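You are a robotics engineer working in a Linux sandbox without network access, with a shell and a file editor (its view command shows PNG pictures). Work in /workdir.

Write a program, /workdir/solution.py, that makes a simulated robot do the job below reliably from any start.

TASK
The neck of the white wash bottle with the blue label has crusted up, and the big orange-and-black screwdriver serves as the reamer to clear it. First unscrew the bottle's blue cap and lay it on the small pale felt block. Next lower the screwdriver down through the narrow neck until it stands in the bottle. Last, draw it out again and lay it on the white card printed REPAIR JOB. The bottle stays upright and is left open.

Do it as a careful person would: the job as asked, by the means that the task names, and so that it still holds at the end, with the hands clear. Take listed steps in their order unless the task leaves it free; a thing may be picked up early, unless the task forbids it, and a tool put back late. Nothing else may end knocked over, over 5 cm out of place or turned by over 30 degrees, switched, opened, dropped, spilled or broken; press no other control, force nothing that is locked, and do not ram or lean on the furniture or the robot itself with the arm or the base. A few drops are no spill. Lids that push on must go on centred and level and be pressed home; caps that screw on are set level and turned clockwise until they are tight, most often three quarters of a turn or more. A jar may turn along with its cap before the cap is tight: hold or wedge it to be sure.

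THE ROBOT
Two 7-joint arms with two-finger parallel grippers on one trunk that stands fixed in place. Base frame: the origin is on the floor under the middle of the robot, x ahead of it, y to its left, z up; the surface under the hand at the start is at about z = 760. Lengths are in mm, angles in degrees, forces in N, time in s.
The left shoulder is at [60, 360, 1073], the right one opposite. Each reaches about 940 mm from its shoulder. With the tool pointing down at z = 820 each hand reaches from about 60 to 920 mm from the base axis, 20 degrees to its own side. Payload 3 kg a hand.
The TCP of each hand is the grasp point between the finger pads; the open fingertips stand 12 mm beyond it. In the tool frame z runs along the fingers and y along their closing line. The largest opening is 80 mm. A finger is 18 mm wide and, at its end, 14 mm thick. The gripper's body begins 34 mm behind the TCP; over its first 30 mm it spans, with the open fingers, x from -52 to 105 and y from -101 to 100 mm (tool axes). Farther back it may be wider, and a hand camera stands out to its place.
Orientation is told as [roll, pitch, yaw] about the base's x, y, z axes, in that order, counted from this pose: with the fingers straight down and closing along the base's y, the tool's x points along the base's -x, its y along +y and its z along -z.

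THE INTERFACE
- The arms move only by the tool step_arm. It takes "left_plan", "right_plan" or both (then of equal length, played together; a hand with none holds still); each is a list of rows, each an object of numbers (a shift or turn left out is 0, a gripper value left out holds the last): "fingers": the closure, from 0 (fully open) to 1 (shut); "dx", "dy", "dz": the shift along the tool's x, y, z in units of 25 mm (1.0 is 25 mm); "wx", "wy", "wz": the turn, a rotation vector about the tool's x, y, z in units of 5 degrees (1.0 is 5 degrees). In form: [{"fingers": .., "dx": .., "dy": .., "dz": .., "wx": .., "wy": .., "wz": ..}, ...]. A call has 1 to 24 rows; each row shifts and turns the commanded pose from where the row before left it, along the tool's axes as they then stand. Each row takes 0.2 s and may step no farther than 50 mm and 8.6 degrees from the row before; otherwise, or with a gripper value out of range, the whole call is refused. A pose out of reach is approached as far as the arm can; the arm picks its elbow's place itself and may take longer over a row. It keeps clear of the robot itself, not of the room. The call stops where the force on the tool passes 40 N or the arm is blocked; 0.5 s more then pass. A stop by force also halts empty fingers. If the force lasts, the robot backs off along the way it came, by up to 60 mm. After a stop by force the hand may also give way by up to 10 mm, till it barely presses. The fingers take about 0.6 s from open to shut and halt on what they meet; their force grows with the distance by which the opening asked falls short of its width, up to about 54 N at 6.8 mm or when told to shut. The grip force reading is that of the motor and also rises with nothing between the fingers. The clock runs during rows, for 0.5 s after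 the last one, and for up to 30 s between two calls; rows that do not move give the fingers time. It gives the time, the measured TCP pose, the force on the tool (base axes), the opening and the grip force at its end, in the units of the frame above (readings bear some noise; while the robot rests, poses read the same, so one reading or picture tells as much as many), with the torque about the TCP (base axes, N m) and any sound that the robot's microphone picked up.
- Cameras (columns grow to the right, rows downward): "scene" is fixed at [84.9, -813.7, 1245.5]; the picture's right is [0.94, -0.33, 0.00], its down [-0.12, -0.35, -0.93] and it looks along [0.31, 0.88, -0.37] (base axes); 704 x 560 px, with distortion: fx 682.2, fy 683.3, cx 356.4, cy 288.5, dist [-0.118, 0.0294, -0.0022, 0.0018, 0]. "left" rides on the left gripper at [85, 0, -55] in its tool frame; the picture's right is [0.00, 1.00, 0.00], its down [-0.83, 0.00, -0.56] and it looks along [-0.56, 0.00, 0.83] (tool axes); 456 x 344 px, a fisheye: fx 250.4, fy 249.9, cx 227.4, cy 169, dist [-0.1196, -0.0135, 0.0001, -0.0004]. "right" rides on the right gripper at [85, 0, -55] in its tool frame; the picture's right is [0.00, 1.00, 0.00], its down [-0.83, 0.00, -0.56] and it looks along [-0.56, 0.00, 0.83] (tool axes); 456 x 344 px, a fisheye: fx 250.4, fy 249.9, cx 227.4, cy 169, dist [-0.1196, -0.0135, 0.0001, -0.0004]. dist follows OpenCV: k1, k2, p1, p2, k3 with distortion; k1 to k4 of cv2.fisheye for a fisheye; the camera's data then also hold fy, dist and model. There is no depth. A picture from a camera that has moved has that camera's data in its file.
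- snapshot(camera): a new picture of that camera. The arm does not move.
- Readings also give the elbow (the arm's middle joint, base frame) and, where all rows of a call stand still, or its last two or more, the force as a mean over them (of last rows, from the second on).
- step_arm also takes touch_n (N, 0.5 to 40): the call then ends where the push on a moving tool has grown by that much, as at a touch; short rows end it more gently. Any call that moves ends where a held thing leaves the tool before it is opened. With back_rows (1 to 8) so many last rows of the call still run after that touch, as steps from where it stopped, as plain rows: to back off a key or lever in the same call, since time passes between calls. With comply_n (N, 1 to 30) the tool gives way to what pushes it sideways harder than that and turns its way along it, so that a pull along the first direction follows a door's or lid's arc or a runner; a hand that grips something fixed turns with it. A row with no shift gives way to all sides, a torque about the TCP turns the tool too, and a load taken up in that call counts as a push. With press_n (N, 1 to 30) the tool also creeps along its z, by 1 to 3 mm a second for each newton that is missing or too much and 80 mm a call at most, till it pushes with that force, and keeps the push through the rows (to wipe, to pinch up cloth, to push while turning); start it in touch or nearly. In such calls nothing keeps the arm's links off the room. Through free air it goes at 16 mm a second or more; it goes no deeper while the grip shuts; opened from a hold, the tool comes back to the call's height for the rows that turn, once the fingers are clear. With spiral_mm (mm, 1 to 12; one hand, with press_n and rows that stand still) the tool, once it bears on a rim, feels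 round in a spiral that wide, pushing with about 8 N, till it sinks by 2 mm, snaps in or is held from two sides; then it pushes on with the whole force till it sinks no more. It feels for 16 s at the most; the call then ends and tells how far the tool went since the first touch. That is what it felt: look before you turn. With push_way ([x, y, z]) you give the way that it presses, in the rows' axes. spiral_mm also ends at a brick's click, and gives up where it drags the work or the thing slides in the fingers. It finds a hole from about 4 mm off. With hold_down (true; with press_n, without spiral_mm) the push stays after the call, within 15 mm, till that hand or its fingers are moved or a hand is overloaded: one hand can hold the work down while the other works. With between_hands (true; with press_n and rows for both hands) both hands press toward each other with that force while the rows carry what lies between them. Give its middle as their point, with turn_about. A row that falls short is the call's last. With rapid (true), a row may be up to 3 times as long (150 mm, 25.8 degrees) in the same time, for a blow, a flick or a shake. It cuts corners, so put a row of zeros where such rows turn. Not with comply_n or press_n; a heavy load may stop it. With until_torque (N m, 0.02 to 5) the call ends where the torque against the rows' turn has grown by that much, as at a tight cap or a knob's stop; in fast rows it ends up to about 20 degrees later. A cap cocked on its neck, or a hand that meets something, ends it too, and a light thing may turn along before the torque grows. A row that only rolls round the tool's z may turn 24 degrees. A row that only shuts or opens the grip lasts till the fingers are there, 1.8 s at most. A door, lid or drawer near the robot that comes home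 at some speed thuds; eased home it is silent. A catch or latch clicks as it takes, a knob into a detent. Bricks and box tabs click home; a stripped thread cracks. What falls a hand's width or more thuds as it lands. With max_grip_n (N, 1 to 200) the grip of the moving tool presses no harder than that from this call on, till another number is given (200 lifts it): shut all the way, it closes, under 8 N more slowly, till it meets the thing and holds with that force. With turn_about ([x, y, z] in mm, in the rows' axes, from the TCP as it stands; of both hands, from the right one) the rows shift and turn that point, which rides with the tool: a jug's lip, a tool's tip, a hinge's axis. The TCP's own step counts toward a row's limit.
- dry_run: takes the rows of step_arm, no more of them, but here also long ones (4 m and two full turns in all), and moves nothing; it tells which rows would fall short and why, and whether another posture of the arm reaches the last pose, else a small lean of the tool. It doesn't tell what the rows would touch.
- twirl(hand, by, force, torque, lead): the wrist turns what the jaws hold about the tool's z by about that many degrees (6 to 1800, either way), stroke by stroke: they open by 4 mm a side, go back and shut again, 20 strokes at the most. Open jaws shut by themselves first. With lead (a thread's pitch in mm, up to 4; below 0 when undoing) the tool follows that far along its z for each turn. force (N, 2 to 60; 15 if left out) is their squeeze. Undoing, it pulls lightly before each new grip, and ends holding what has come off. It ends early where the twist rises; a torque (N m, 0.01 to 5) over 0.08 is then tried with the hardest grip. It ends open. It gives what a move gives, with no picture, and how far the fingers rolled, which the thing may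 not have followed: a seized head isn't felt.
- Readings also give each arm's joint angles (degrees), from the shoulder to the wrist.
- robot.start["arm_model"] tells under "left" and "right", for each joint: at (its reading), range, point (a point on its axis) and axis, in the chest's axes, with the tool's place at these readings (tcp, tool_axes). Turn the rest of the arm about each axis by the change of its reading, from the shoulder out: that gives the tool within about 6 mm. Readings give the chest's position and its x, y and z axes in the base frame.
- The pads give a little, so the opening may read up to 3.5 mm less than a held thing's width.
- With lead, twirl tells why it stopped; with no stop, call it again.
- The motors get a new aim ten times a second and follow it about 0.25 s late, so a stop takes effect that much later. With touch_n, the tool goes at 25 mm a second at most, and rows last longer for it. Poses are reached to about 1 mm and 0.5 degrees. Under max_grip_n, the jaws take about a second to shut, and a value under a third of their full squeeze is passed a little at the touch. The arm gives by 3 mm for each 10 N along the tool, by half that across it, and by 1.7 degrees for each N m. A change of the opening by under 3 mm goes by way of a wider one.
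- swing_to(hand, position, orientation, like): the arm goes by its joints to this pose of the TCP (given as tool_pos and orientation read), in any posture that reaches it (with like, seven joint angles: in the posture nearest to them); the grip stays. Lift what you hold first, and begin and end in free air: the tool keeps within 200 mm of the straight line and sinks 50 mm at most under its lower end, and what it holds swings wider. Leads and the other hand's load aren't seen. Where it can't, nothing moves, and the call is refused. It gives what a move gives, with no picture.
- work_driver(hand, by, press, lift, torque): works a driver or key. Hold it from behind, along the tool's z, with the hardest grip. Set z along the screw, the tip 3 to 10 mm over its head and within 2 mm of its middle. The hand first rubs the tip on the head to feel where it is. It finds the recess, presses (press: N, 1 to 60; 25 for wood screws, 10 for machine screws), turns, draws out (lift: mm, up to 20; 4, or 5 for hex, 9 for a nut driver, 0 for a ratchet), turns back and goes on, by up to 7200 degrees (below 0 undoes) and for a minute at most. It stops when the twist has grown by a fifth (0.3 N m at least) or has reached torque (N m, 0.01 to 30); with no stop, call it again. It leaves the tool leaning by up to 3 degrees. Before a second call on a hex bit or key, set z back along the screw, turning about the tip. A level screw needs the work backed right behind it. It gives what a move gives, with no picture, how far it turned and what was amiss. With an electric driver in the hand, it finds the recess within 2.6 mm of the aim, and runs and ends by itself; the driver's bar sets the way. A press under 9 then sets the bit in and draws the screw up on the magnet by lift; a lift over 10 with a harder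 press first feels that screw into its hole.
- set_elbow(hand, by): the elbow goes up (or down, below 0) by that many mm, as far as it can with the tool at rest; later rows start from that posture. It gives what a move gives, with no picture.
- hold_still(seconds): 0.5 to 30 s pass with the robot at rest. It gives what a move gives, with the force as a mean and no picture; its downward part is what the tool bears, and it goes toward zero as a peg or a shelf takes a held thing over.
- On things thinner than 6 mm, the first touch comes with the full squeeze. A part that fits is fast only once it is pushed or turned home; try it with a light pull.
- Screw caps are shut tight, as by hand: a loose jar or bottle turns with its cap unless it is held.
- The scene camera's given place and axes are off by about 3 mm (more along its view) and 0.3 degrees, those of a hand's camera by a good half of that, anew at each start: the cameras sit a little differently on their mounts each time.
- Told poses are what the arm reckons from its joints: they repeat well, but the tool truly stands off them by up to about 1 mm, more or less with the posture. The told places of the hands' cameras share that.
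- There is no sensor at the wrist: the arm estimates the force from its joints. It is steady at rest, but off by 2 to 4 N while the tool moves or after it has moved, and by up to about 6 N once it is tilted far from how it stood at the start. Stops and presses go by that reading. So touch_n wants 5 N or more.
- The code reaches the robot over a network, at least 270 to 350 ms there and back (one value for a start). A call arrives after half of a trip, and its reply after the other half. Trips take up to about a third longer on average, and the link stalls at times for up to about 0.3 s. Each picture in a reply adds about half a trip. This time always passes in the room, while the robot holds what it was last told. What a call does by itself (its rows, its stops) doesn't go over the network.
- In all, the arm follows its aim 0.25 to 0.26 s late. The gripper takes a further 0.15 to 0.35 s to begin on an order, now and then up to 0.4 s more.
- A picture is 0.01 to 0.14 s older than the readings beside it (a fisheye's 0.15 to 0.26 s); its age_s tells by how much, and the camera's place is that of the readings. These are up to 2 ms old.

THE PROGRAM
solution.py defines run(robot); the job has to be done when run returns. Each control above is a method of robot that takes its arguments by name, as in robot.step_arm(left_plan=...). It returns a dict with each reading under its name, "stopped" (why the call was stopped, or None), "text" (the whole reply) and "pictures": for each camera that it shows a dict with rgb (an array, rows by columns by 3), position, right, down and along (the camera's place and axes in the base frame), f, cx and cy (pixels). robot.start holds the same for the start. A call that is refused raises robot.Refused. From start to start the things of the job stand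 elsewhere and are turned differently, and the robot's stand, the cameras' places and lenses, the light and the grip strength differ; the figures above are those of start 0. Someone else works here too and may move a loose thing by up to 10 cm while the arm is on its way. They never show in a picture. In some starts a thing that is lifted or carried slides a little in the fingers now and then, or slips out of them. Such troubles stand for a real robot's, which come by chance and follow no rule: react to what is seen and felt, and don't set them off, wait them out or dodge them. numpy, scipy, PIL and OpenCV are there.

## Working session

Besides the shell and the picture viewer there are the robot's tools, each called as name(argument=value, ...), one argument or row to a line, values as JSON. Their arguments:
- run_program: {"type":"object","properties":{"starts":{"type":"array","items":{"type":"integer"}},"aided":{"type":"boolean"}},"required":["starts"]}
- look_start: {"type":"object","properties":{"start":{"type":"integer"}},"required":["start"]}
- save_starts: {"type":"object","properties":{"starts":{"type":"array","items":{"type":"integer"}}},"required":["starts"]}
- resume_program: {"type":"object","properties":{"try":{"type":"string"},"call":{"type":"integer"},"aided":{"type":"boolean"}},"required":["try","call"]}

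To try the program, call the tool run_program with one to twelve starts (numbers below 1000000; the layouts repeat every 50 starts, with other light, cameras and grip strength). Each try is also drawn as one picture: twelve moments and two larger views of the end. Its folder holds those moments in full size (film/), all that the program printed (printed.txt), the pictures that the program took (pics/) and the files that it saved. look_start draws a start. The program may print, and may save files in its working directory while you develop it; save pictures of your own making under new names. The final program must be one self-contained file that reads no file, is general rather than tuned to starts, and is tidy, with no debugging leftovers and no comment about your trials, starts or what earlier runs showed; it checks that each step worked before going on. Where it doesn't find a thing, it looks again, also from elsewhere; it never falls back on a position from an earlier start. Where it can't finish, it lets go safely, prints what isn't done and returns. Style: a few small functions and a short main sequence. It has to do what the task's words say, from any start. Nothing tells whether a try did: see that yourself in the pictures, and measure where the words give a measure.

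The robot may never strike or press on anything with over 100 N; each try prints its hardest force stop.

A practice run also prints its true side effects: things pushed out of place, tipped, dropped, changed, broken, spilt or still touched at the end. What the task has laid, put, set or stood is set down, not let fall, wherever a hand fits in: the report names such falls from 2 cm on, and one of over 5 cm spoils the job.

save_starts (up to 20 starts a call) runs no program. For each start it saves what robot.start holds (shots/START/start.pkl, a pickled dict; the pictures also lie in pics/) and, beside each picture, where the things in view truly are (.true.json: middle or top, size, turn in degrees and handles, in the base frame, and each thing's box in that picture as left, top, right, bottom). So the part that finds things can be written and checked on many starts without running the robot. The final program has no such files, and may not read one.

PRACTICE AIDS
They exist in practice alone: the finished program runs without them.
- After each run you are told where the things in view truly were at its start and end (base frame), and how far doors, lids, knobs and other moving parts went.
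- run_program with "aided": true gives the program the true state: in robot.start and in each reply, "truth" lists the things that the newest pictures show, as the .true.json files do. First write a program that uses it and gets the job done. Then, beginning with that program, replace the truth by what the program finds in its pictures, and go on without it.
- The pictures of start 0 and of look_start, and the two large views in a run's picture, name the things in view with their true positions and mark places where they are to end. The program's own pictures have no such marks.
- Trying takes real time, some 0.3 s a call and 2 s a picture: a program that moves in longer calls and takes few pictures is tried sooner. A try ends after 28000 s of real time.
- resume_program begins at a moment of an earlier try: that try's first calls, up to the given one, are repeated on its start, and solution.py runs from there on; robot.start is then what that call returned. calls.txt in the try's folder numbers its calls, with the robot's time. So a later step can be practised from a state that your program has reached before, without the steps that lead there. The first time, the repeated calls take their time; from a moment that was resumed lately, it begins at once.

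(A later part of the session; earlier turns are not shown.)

View /workdir/dev/o1.png

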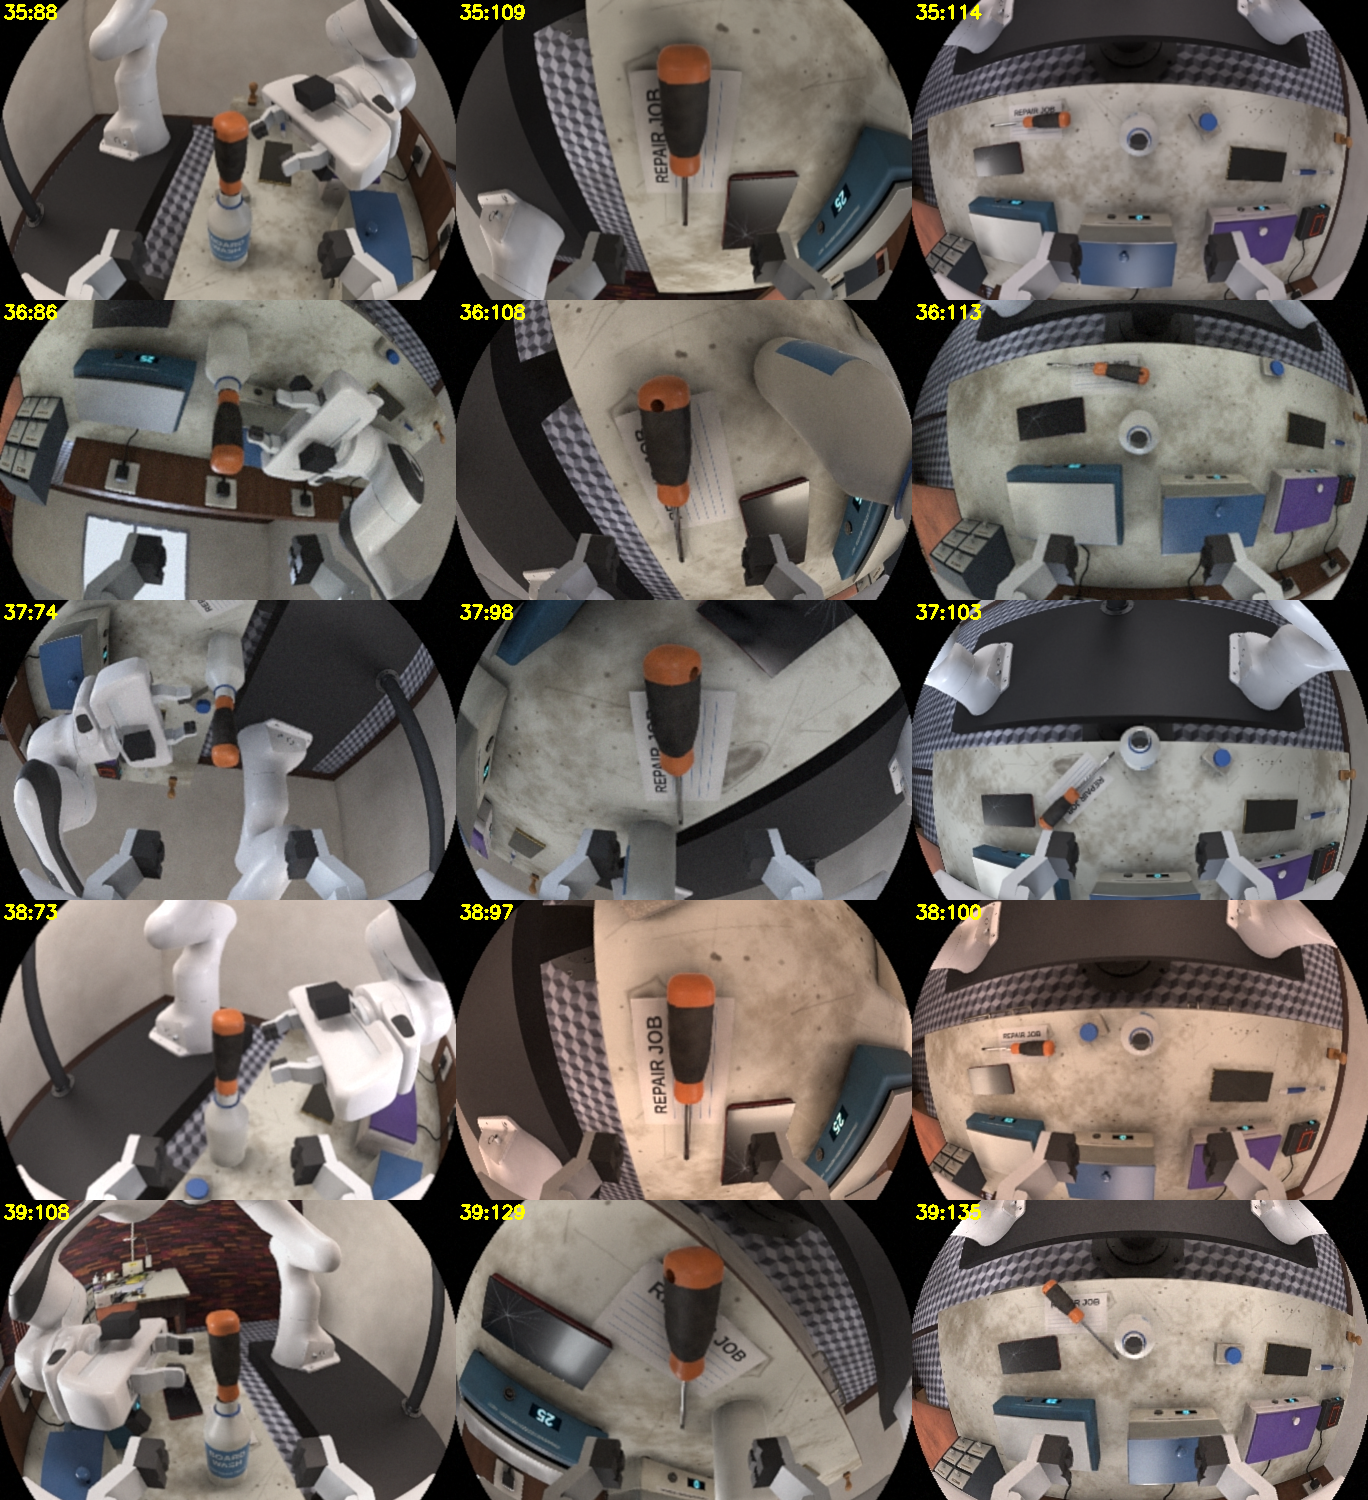

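View /workdir/dev/o2.png

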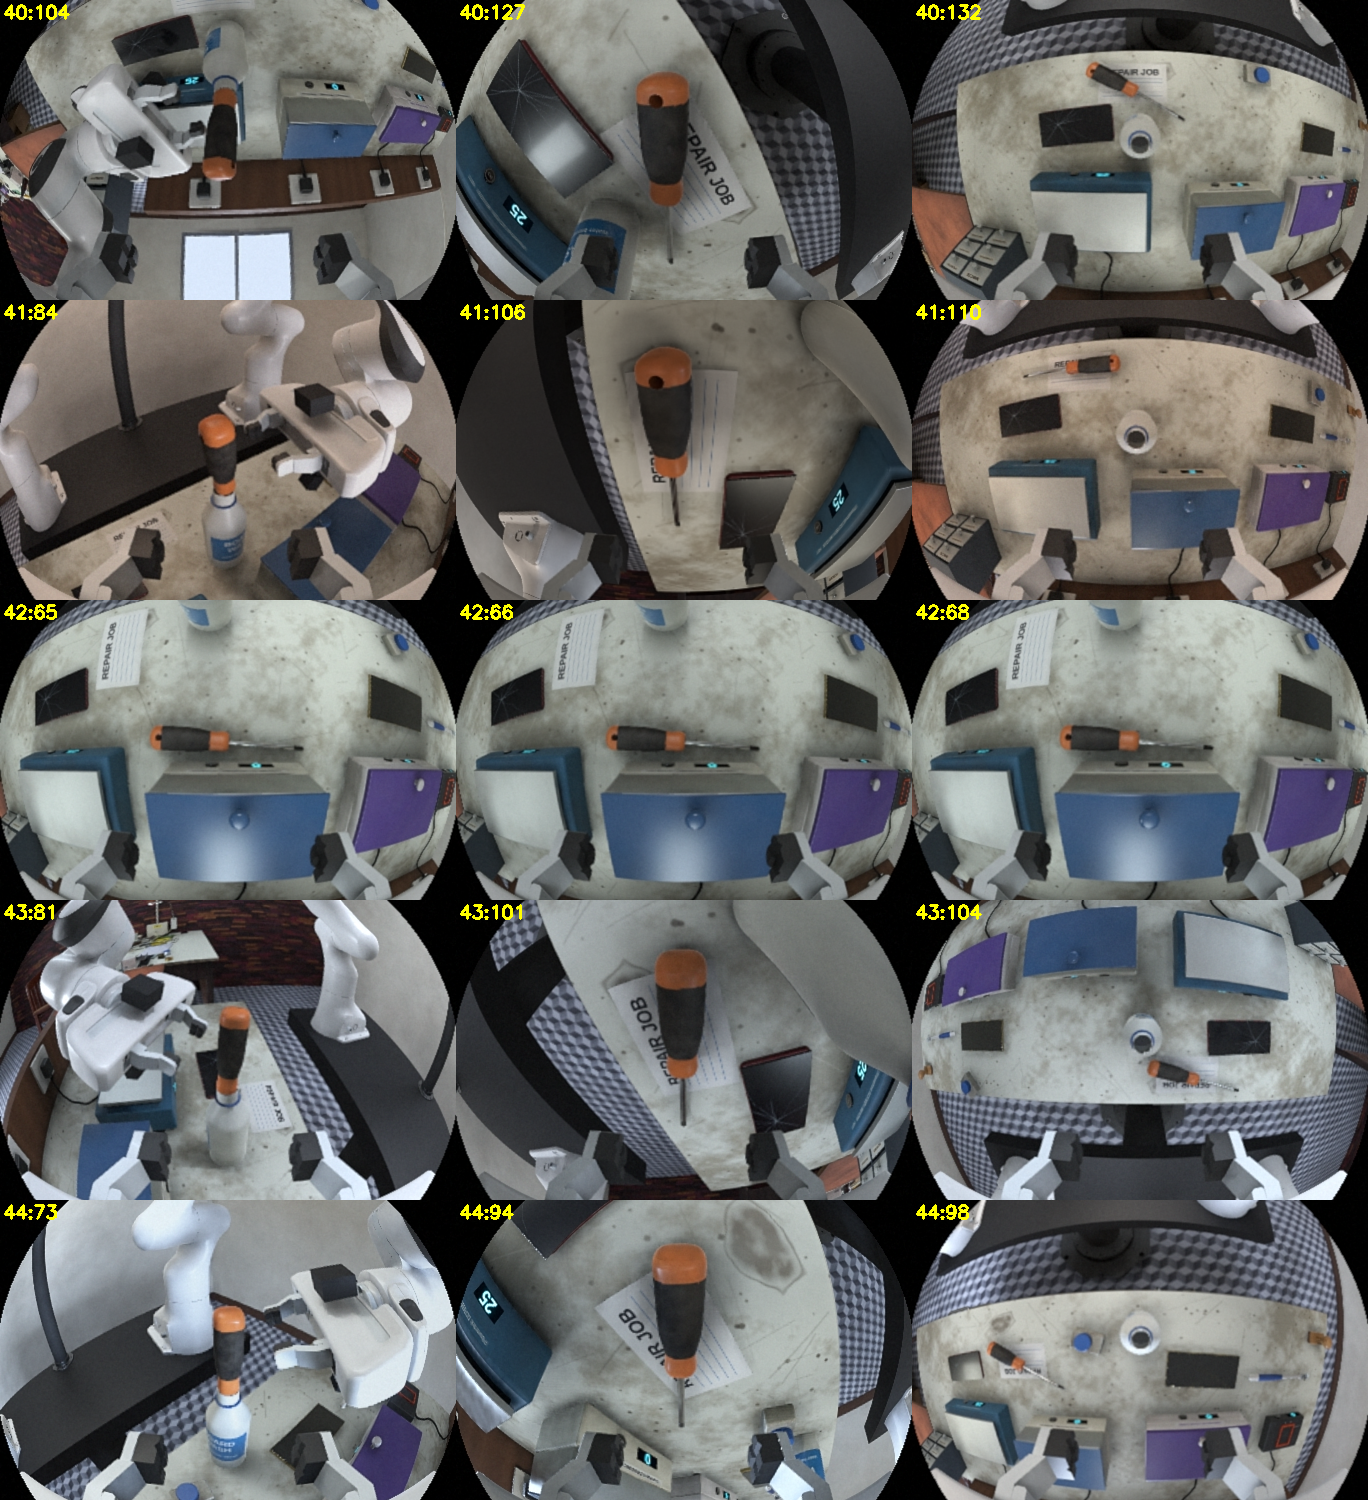

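```bash
cd /workdir; md5sum solution.py final_v1.py; wc -l solution.py src/*.py; ls runs | tail -5; cat runs/030_start42/printed.txt; cat runs/030_start42/calls.txt | tail -40
```

```text
305a846d13430730dfc6ddb729f0e62d  solution.py
305a846d13430730dfc6ddb729f0e62d  final_v1.py
  1272 solution.py
    67 src/a_geometry.py
   233 src/b_vision.py
   122 src/c_solids.py
   399 src/d_arm.py
   463 src/e_job.py
    68 src/z_dev.py
  2624 total
030_start40
030_start41
030_start42
030_start43
030_start44
While trying to stand the screwdriver in the bottle: the driver is not to be seen where it was.
While trying to stand the screwdriver in the bottle: there is no way to pick up the driver.
While trying to stand the screwdriver in the bottle: there is no way to pick up the driver.
While trying to stand the screwdriver in the bottle: there is no way to pick up the driver.
While trying to stand the screwdriver in the bottle: there is no way to pick up the driver.
While trying to stand the screwdriver in the bottle: there is no way to pick up the driver.
While trying to stand the screwdriver in the bottle: there is no way to pick up the driver.
While trying to stand the screwdriver in the bottle: there is no way to pick up the driver.
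While trying to stand the screwdriver in the bottle: there is no way to pick up the driver.
Not done: stand the screwdriver in the bottle; draw the screwdriver out and lay it on the card; see that everything is still in its place
30 87.1 s step_arm
31 88.5 s step_arm
32 89.7 s step_arm
33 92.0 s step_arm
34 92.3 s snapshot
35 94.8 s swing_to
36 96.8 s swing_to
37 99.1 s swing_to
38 101.2 s swing_to
39 101.5 s snapshot
40 103.4 s step_arm
41 107.0 s step_arm
42 110.0 s step_arm
43 111.4 s step_arm
44 113.1 s step_arm
45 113.3 s snapshot
46 119.0 s step_arm
47 120.9 s swing_to
48 121.2 s snapshot
49 123.4 s step_arm
50 123.8 s snapshot
51 125.9 s step_arm
52 128.9 s swing_to
53 131.4 s swing_to
54 133.9 s swing_to
55 135.8 s swing_to
56 136.2 s snapshot
57 144.5 s swing_to
58 144.8 s snapshot
59 151.7 s snapshot
60 158.1 s step_arm
61 158.9 s snapshot
62 165.9 s step_arm
63 166.9 s snapshot
64 173.8 s step_arm
65 174.7 s snapshot
66 181.1 s snapshot
67 188.2 s step_arm
68 189.1 s snapshot
69 197.0 s swing_to
```

```bash
cd /workdir; cat src/e_job.py
```

```text
# ---------------------------------------------------------------- ways to take and to put things

Ways = namedtuple("Ways", "routes costs holds")  # a hold is the gripped thing's pose in the tool
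CAP_FOOT = 145  # height over the bench of the cap on the bottle
TWIRL_HOLD = DOWN @ shift(z=-14.5)


def level(vectors):
    flat = vectors * (1, 1, 0)
    return flat / length(flat)[..., None]


def bottle_holds(cell):
    """Ways to steady the bottle from the side, with the hand's camera on top."""
    yaw, height, pitch = combinations(range(-120, 121, 10), (62, 54, 70), (2, 6))
    tools = pose(place(cell.things["bottle"])) @ shift(z=height) @ turn(z=yaw + 180)
    tools = tools @ turn(y=-90 - pitch) @ shift(z=-6)
    back = -level(axis(tools))
    return Ways(routes_to(tools, 130 * back + 165 * UP, 55 * back, 55 * back),
                pitch / 3 + abs(height - 60) / 10, None)


def cap_twirls(cell):
    cap = pose(place(cell.things["bottle"]) + CAP_FOOT * UP) @ turn(z=np.arange(0, 360, 15))
    return Ways(routes_to(cap @ inverse(TWIRL_HOLD), 110 * UP, 60 * UP, 70 * UP),
                np.zeros(len(cap)), None)


def cap_grasps(cell):
    yaw, lean = combinations(range(0, 360, 15), (0, 12, -12))
    holds = turn(y=lean) @ TWIRL_HOLD @ shift(z=-abs(lean) / 8)
    tools = pose(place(cell.things["cap"])) @ turn(z=yaw) @ inverse(holds)
    return Ways(routes_to(tools, 185 * UP, 70 * UP, 185 * UP), abs(lean) / 6, holds)


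def cap_puts(cell, load):
    yaw, lean, along = combinations(range(0, 360, 15), (0, 7, -7, 14, -14), (0, 8, -8))
    caps = cell.things["block"] @ shift(along, 0, 25 + 16 * np.sin(np.radians(abs(lean))))
    tools = caps @ turn(z=yaw) @ turn(y=lean) @ inverse(load.hold)
    return Ways(routes_to(tools, 170 * UP, 75 * UP, 90 * UP), abs(lean) / 4 + abs(along) / 4, None)


def driver_holds(along, pitch, depth=0):
    """Holds and their costs, by the gripped point on the axis and the angle from the tool's z."""
    near_bottle = np.maximum(along + abs(pitch) - 70, 0) / 3
    costs = np.where(along < 0, abs(along + 50) / 12 + near_bottle, 6 + along / 30)
    costs = costs + abs(abs(pitch) - 75) / 20 + 2 * (pitch < 0) + depth / 3
    return shift(z=depth) @ turn(y=pitch) @ shift(z=-along), costs


def standing_grasps(cell):
    along, pitch, spin = combinations((-50, -62, -40), (-60, -75, -88), range(0, 360, 15))
    driver, (holds, costs) = cell.things["driver"], driver_holds(along, pitch)
    tools = facing(driver, (1e6, 0, 0)) @ turn(z=spin) @ inverse(holds)
    back = -level(axis(tools))
    routes = routes_to(tools, 110 * back + 70 * UP, 60 * back, -135 * axis(driver))
    return Ways(routes, costs, holds)


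def lying_grasps(cell, pitches, depths, asides, skews):
    """Fingers that stand aside of the screwdriver, or askew, draw it to them as they close."""
    handle, shaft = range(-80, -19, 10), (15, 35, 55, 70, 82)
    along, pitch, side, roll, aside, skew, depth = combinations(
        (*handle, *shaft), pitches, (1, -1), (0, 7, -7), asides, skews, depths)
    holds, costs = driver_holds(along, side * pitch, depth)
    driver, balls = facing(cell.things["driver"], 1e6 * UP), round_balls("driver", pose())
    grip = driver @ shift(y=aside, z=along)
    drawn = pose(place(grip)) @ turn(z=skew) @ pose(-place(grip)) @ grip @ shift(z=-along)
    path = np.hstack([carry(at, balls[:, :3]) for at in ((driver + drawn) / 2, drawn)])
    gaps = Planner(cell.arms[0], SPAN).gap(path, np.tile(balls[:, 3], 2), 100, ["driver"])
    free = (gaps > 2) | (abs(aside) + abs(skew) <= 5)
    tools = drawn @ turn(z=roll + 180 * (side < 0)) @ inverse(holds)
    costs = costs + abs(roll) / 8 + abs(aside) / 20 + abs(skew) / 5
    return Ways(routes_to(tools, 190 * UP, 80 * UP, 190 * UP), np.where(free, costs, np.inf), holds)


def grasps(cell, name, opening):
    """Ways to take a thing; wide open fingers have more ways into a tight place."""
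    if name == "cap":
        return cap_grasps(cell)
    if cell.states[name] == "standing":
        return standing_grasps(cell)
    if opening == SPAN:
        return lying_grasps(cell, range(41, 122, 10), (2, 6), (0, 5, -5), [0])
    return lying_grasps(cell, range(51, 112, 20), (2, 6, 8), range(-27, 28, 9), range(-30, 31, 15))


def driver_stands(cell, load):
    drivers = pose(place(cell.things["bottle"])) @ turn(z=np.arange(0, 360, 15)) @ STANDING
    tools = drivers @ inverse(load.hold)
    return Ways(routes_to(tools, 165 * UP, 122 * UP, -50 * level(axis(tools))),
                np.full(len(tools), 0 if load.by_handle else np.inf), None)


def driver_puts(cell, load):
    yaw, roll, along, aside = combinations(range(0, 360, 15), (0, 180), (18, 0), (0, 12, -12))
    drivers = cell.things["card"] @ turn(z=yaw) @ shift(along, aside, 2) @ LYING @ turn(z=roll)
    across = abs(np.sin(np.radians(yaw)))
    return Ways(routes_to(drivers @ inverse(load.hold), 190 * UP, 80 * UP, 100 * UP),
                4 * across + (18 - along) * (0.1 + across) / 2 + abs(aside) / 6, None)


def bench_puts(cell, load):
    """Ways to lay a load on a free part of the bench, with room round it for the next grip."""
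    x, y, yaw, roll = combinations(
        range(-280, -99, 20), range(-400, 401, 25), range(0, 360, 20), (0, 180))
    spots = cell.things["bath"] @ shift(x, y) @ turn(z=yaw)
    spots = spots @ (LYING if load.name == "driver" else pose()) @ turn(z=roll)
    balls, planner = round_balls(load.name, pose()), Planner(cell.arms[0], SPAN, load)
    points, thick = carry(spots, balls[:, :3]), balls[:, 3] > 14
    free = ((planner.gap(points, balls[:, 3], 100) > 6)
            & (distance(BOXES["card"], cell.things["card"], points).min(1) > 20)
            & (points[..., 0].min(1) > cell.things["bath"][0, 3] - DEPTH + 25))
    room = np.minimum(planner.gap(points[:, thick], 20, 100),
                      planner.gap(points[:, thick] + 80 * UP, 70, 100))
    costs = np.maximum(30 - room, 0) / 3 + length(place(spots) - place(cell.things[load.name])) / 80
    best = np.argsort(np.where(free, costs, np.inf))[:min(free.sum(), 1000)]
    tools = spots[best] @ inverse(load.hold)
    return Ways(routes_to(tools, 190 * UP, 60 * UP, 100 * UP), costs[best], None)


PUTS = {"block": cap_puts, "bottle": driver_stands, "card": driver_puts, "bench": bench_puts}
SQUEEZES = {"bottle": 40, "cap": 40, "driver": 200}


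def put_plans(arm, load, onto):
    return Planner(arm, SPAN, load, onto).plans(*PUTS[onto](arm.cell, load)[:2])


def plan_pick(cell, name, onto, opening):
    """The best way for either hand to pick a thing up so that it can then put it in its place."""
    ways, options = grasps(cell, name, opening), []
    for arm in (arm for arm in cell.arms if not arm.load):
        tried = []
        for plan in Planner(arm, opening).plans(ways.routes, ways.costs):
            load = Load(name, ways.holds[plan.choice])
            if not any(np.allclose(load.hold, hold) for hold in tried):
                tried.append(load.hold)
                detour = onto == "bottle" and not load.by_handle
                put = next(put_plans(arm, load, "bench" if detour else onto), None)
                options.append(put and (plan.cost + put.cost, plan, load, opening))
            if len(tried) >= (2 if any(options) else 12):
                break
    return cheapest(options, f"pick up the {name}")[1:]


def plan_twirl(arm, twirls, hold):
    """A plan to twirl the cap beside the hand that steadies the bottle, or None."""
    if Planner(arm, 40, beside=hold.postures[2]).hand_gap(twirls.routes[:, 2]).min() <= 3:
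        return None
    planner = Planner(arm, SPAN, beside=hold.postures[::2])
    return next(planner.plans(twirls.routes, twirls.costs), None)


def plan_unscrewing(cell):
    """Plans for one hand to steady the bottle and for the other to twirl the cap."""
    holds, twirls, options = bottle_holds(cell), cap_twirls(cell), []
    for twirler in cell.arms:
        put = next(put_plans(twirler, Load("cap", TWIRL_HOLD), "block"), None)
        in_the_way = np.maximum(-holds.routes[:, 2, 1, 2] * np.sign(twirler.chain.points[1, 1]), 0)
        plans = Planner(twirler.other, 80).plans(holds.routes, holds.costs + 4 * in_the_way)
        for hold in islice(plans, 20):
            twirl = plan_twirl(twirler, twirls, hold)
            if twirl:
                options.append((hold.cost + twirl.cost + (put.cost if put else 99), hold, twirl))
                break
    return cheapest(options, "unscrew the cap")[1:]


def plan_reaming(arm):
    """Plans to stand the screwdriver in the bottle, and for the other hand's camera to watch."""
    neck_and_handle = place(arm.cell.things["bottle"]) + np.outer((150, 300), UP)
    for plan in islice(put_plans(arm, arm.load, "bottle"), 10):
        bearing = np.degrees(np.arctan2(plan.route[2, 1, 1], plan.route[2, 0, 1]))
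        views = Planner(arm.other, 80, beside=plan.postures[1]).viewpoints(
            neck_and_handle, 250, (-55, 55, -45, 45, -65, 65), bearing, ("bottle", "driver"))
        for view in islice(views, 5):
            around = Planner(arm, SPAN, arm.load, "bottle", view.postures[0])
            if min(around.hand_gap(plan.route).min(), around.link_gap(plan.postures).min()) > 12:
                return plan, view
    raise Blocked("there is no way to lower the screwdriver into the bottle")


def renewed(plan, ways):
    """The plan's route after a new look, if it is still much the same and still clear."""
    route = ways.routes[plan.choice]
    change = inverse(plan.route[2]) @ route[2]
    if length(place(change)) > 15 or length(rotation_vector(change)) > 12:
        raise Mishap("a thing has moved")
    if plan.planner.hand_gap(waypoints(route)).min() < -0.5:
        raise Mishap("a thing is in the hand's way")
    return route


# ---------------------------------------------------------------- picking up and putting down

def approach(plan, name, ways):
    """Go down to the plan's hover pose, looking at the thing on the way; return the route.

    Close up, a load hides too much for a second look.
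    """
    arm = plan.planner.arm
    arm.enter(plan)
    for _ in range(1 if arm.load else 2):
        arm.cell.confirm(name, arm.look())
        route = renewed(plan, ways())
        arm.slide(route[1])
    return route


def pick_up(cell, name, onto):
    """Grip and lift a thing that is to go onto another one; return the arm that holds it."""
    cell.need(name)
    try:
        plan, load, opening = plan_pick(cell, name, onto, SPAN)
    except Blocked:
        plan, load, opening = plan_pick(cell, name, onto, 80)
    arm = plan.planner.arm
    arm.open(opening)
    route = approach(plan, name, lambda: grasps(cell, name, opening))
    arm.way_out.append(route[1])
    cell.doubt(name)
    if arm.slide(route[2], 5, touch_n=10):
        raise Mishap(f"the {arm.name} hand met something on its way to the {name}")
    arm.grip(load.width, SQUEEZES[name])
    arm.load, arm.way_out = load, [route[3]]
    arm.leave()
    return arm


def lower(arm, route):
    """Lower the load until it rests, then let go and draw back."""
    name = arm.load.name
    arm.way_out.append(route[1])
    touched = (arm.slide(shift(z=6) @ route[2], 5, touch_n=6)
               or arm.slide(shift(z=-13) @ route[2], 1.2, touch_n=5))
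    log('lower', arm.name, touched, place(arm.pose)[2] - place(route[2])[2])  # DEV
    if not touched or place(arm.pose)[2] > place(route[2])[2] + 14:
        raise Mishap(f"the {name} did not come to rest where it should")
    arm.cell.things[name] = arm.pose @ arm.load.hold
    arm.cell.fallen.discard(name)
    arm.open(SPAN)
    arm.way_out.pop()
    arm.slide(route[3])


def set_aside(arm):
    name = arm.load.name
    plan = cheapest(islice(put_plans(arm, arm.load, "bench"), 1), f"lay the {name} down")
    arm.enter(plan)
    arm.slide(plan.route[1])
    lower(arm, plan.route)
    arm.cell.see(name, arm.look())


def fetch(cell, name, onto):
    """A plan to put a thing in its place, once it is in a hand.

    If it cannot get there as it is held, it is laid on the bench and taken anew.
    """
    for _ in range(3):
        arm = cell.carrier(name) or pick_up(cell, name, onto)
        cell.need(onto)
        plan = next(put_plans(arm, arm.load, onto), None)
        if plan:
            return plan
        set_aside(arm)
    raise Blocked(f"there is no way to bring the {name} to the {onto}")


def put(cell, name, onto):
    """Lay a thing in its place and return a picture of it there."""
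    plan = fetch(cell, name, onto)
    arm = plan.planner.arm
    lower(arm, approach(plan, onto, lambda: PUTS[onto](cell, arm.load)))
    return arm.look()


def gauge_neck(cell, view):
    """Correct the bottle's place across a slanting view; along it, the last place is the surer."""
    last = cell.things["bottle"]
    cell.confirm("bottle", view)
    ray = level(place(last) - view.eye)
    depth = place(cell.things["bottle"] - last) @ ray
    if abs(depth) > 12:
        cell.doubt("bottle")
        raise Mishap("the bottle has moved")
    cell.things["bottle"] = pose(-depth * ray) @ cell.things["bottle"]


def gauge_load(arm, *views):
    """Measure how the screwdriver has slid and turned between the pads."""
    look = LOOKS["driver"]["lying"]._replace(spread=(6, 1.5, 4, 2.5, 7, 4))
    held = arm.pose @ arm.load.hold
    found, score = refine("driver", look, held, views, arm.pose)
    log('gauge', arm, found, score); aid('gauge', 'driver', found)  # DEV
    if score < 0.35:
        back_off(arm.cell)
        set_aside(arm)
        raise Mishap("the screwdriver is not to be seen in the hand")
    arm.load = Load("driver", inverse(arm.pose) @ facing(found, 1e6 * held[:3, 0]))


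def lies_on(cell, name, state, onto, within):
    """Whether a thing is seen near the middle of another one, and did not just fall there."""
    cell.need(name)
    offset = place(inverse(cell.things[onto]) @ cell.things[name])[:2]
    in_place = cell.states.get(name) == state and (abs(offset) < within).all()
    return in_place and name not in cell.fallen


# ---------------------------------------------------------------- the job

def steady_bottle(cell, hold, twirl):
    """Grip the bottle with one hand, and bring the other one over its cap."""
    holder, twirler = hold.planner.arm, twirl.planner.arm
    holder.open(80)
    holder.enter(hold)
    cell.confirm("bottle", holder.look())
    holder.slide(renewed(hold, bottle_holds(cell))[1])
    twirler.open(SPAN)
    twirler.enter(twirl, alone=False)
    holder.way_out.append(holder.pose)
    for back in (55, 36, 18, 0):
        cell.confirm("bottle", twirler.look())
        route = renewed(hold, bottle_holds(cell))
        holder.slide(pose(back / 55 * (place(route[1]) - place(route[2]))) @ route[2], 12)
        holder.way_out[-1] = route[3]
    holder.grip(60, SQUEEZES["bottle"])
    twirler.slide(renewed(twirl, cap_twirls(cell))[1])
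    cell.confirm("bottle", twirler.look())
    return holder, twirler


def unscrew_cap(cell):
    """Twirl the cap off and lift it, then let go of the bottle."""
    hold, twirl = plan_unscrewing(cell)
    holder, twirler = steady_bottle(cell, hold, twirl)
    route = renewed(twirl, cap_twirls(cell))
    twirler.slide(route[1])
    twirler.way_out.append(route[3])
    twirler.slide(route[2], 15)
    twirler.grip(32, SQUEEZES["cap"])
    cell.reading = cell.robot.twirl(hand=twirler.name, by=-900, force=SQUEEZES["cap"], lead=-3)
    log('twirl', cell.reading["text"][-200:], twirler.opening)  # DEV
    twirler.way_out = [shift(z=70) @ twirler.pose]
    cell.doubt("bottle")
    if "come off" not in cell.reading["text"]:
        raise Mishap("the cap has not come off")
    twirler.load, cell.things["cap"] = Load("cap", TWIRL_HOLD), twirler.pose @ TWIRL_HOLD
    twirler.leave()
    holder.open(65)  # the bottle settles between the fingers before they leave it
    holder.open(80)
    holder.leave()
    cell.see("bottle", twirler.look())


def open_bottle(cell):
    if not cell.carrier("cap"):
        unseen = [name for name in ("block", "driver", "card") if name not in cell.things]
        cell.need("bottle", *unseen)
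        if cell.states["bottle"] == "shut":
            unscrew_cap(cell)
    lay_cap(cell)


def lay_cap(cell):
    if not lies_on(cell, "cap", "on block", "block", (24, 14)):
        cell.see("cap", put(cell, "cap", "block"))
        if not lies_on(cell, "cap", "on block", "block", (24, 14)):
            raise Mishap("the cap is not on the block")


def stand_driver(cell):
    """Line the screwdriver up with the neck, lower it till it stands, and let go of it."""
    arm = fetch(cell, "driver", "bottle").planner.arm
    plan, watch = plan_reaming(arm)
    arm.enter(plan)
    arm.other.enter(watch, alone=False)
    arm.slide(plan.route[1])
    for _ in range(2):
        view = arm.other.look()
        gauge_neck(cell, view)
        gauge_load(arm, view, arm.look())
        route = renewed(plan, driver_stands(cell, arm.load))
        arm.slide(route[1])
    cell.doubt("bottle")
    lower(arm, route)
    cell.reading = cell.robot.hold_still(seconds=1)
    cell.see("driver", arm.other.look())
    cell.need("driver")
    if cell.states["driver"] != "standing":
        raise Mishap("the screwdriver does not stand in the bottle")


def lay_driver(cell):
    if not lies_on(cell, "driver", "lying", "card", (45, 28)):
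        view = put(cell, "driver", "card")
        cell.see("driver", view)
        cell.see("card", view)
        cell.need("card")
        if not lies_on(cell, "driver", "lying", "card", (45, 28)):
            raise Mishap("the screwdriver is not on the card")


def look_over(cell):
    """Take a last look at everything, and put right what is out of place."""
    cell.doubt("bottle", "cap", "driver", "card")
    cell.need("bottle", "cap", "driver", "card")
    lay_cap(cell)
    lay_driver(cell)


def back_off(cell):
    """Let go of whatever is gripped but not carried, and draw both hands into free air."""
    for arm in sorted(cell.arms, key=lambda arm: -place(arm.pose)[2]):
        if not arm.load:
            arm.open(80 if arm.opening > 57 else SPAN)
        arm.leave()


def stand_down(cell):
    """Lay down what is still carried, and raise both hands clear of the bench."""
    back_off(cell)
    for arm in cell.arms:
        if arm.load:
            set_aside(arm)
    cell.arms[0].leave()
    cell.arms[0].swing_alone(cell.arms[0].rest)


def attempt(cell, what, step, tries=9):
    """Do a step. After a mishap back off and try again, after two with a new look at things."""
    for failures in range(tries):
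        try:
            if failures % 4 == 0:
                for arm in cell.arms:
                    arm.dead_ends.clear()
            if failures:
                back_off(cell)
            if failures > 1:
                cell.doubt("bottle", "cap", "block", "driver", "card")
            step(cell)
            log('done', step.__name__, cell.reading["t"])  # DEV
            return True
        except (Mishap, cell.robot.Refused) as mishap:
            print(f"While trying to {what}: {mishap}.")
    return False


def run(robot):
    cell = Cell(robot)
    steps = [("unscrew the cap and lay it on the felt block", open_bottle),
             ("stand the screwdriver in the bottle", stand_driver),
             ("draw the screwdriver out and lay it on the card", lay_driver),
             ("see that everything is still in its place", look_over)]
    while steps and attempt(cell, *steps[0]):
        steps.pop(0)
    if not attempt(cell, "draw back with empty hands", stand_down):
        steps.append(("draw back with empty hands", stand_down))
    print("Not done: " + "; ".join(what for what, _ in steps) if steps else "Done.")
```

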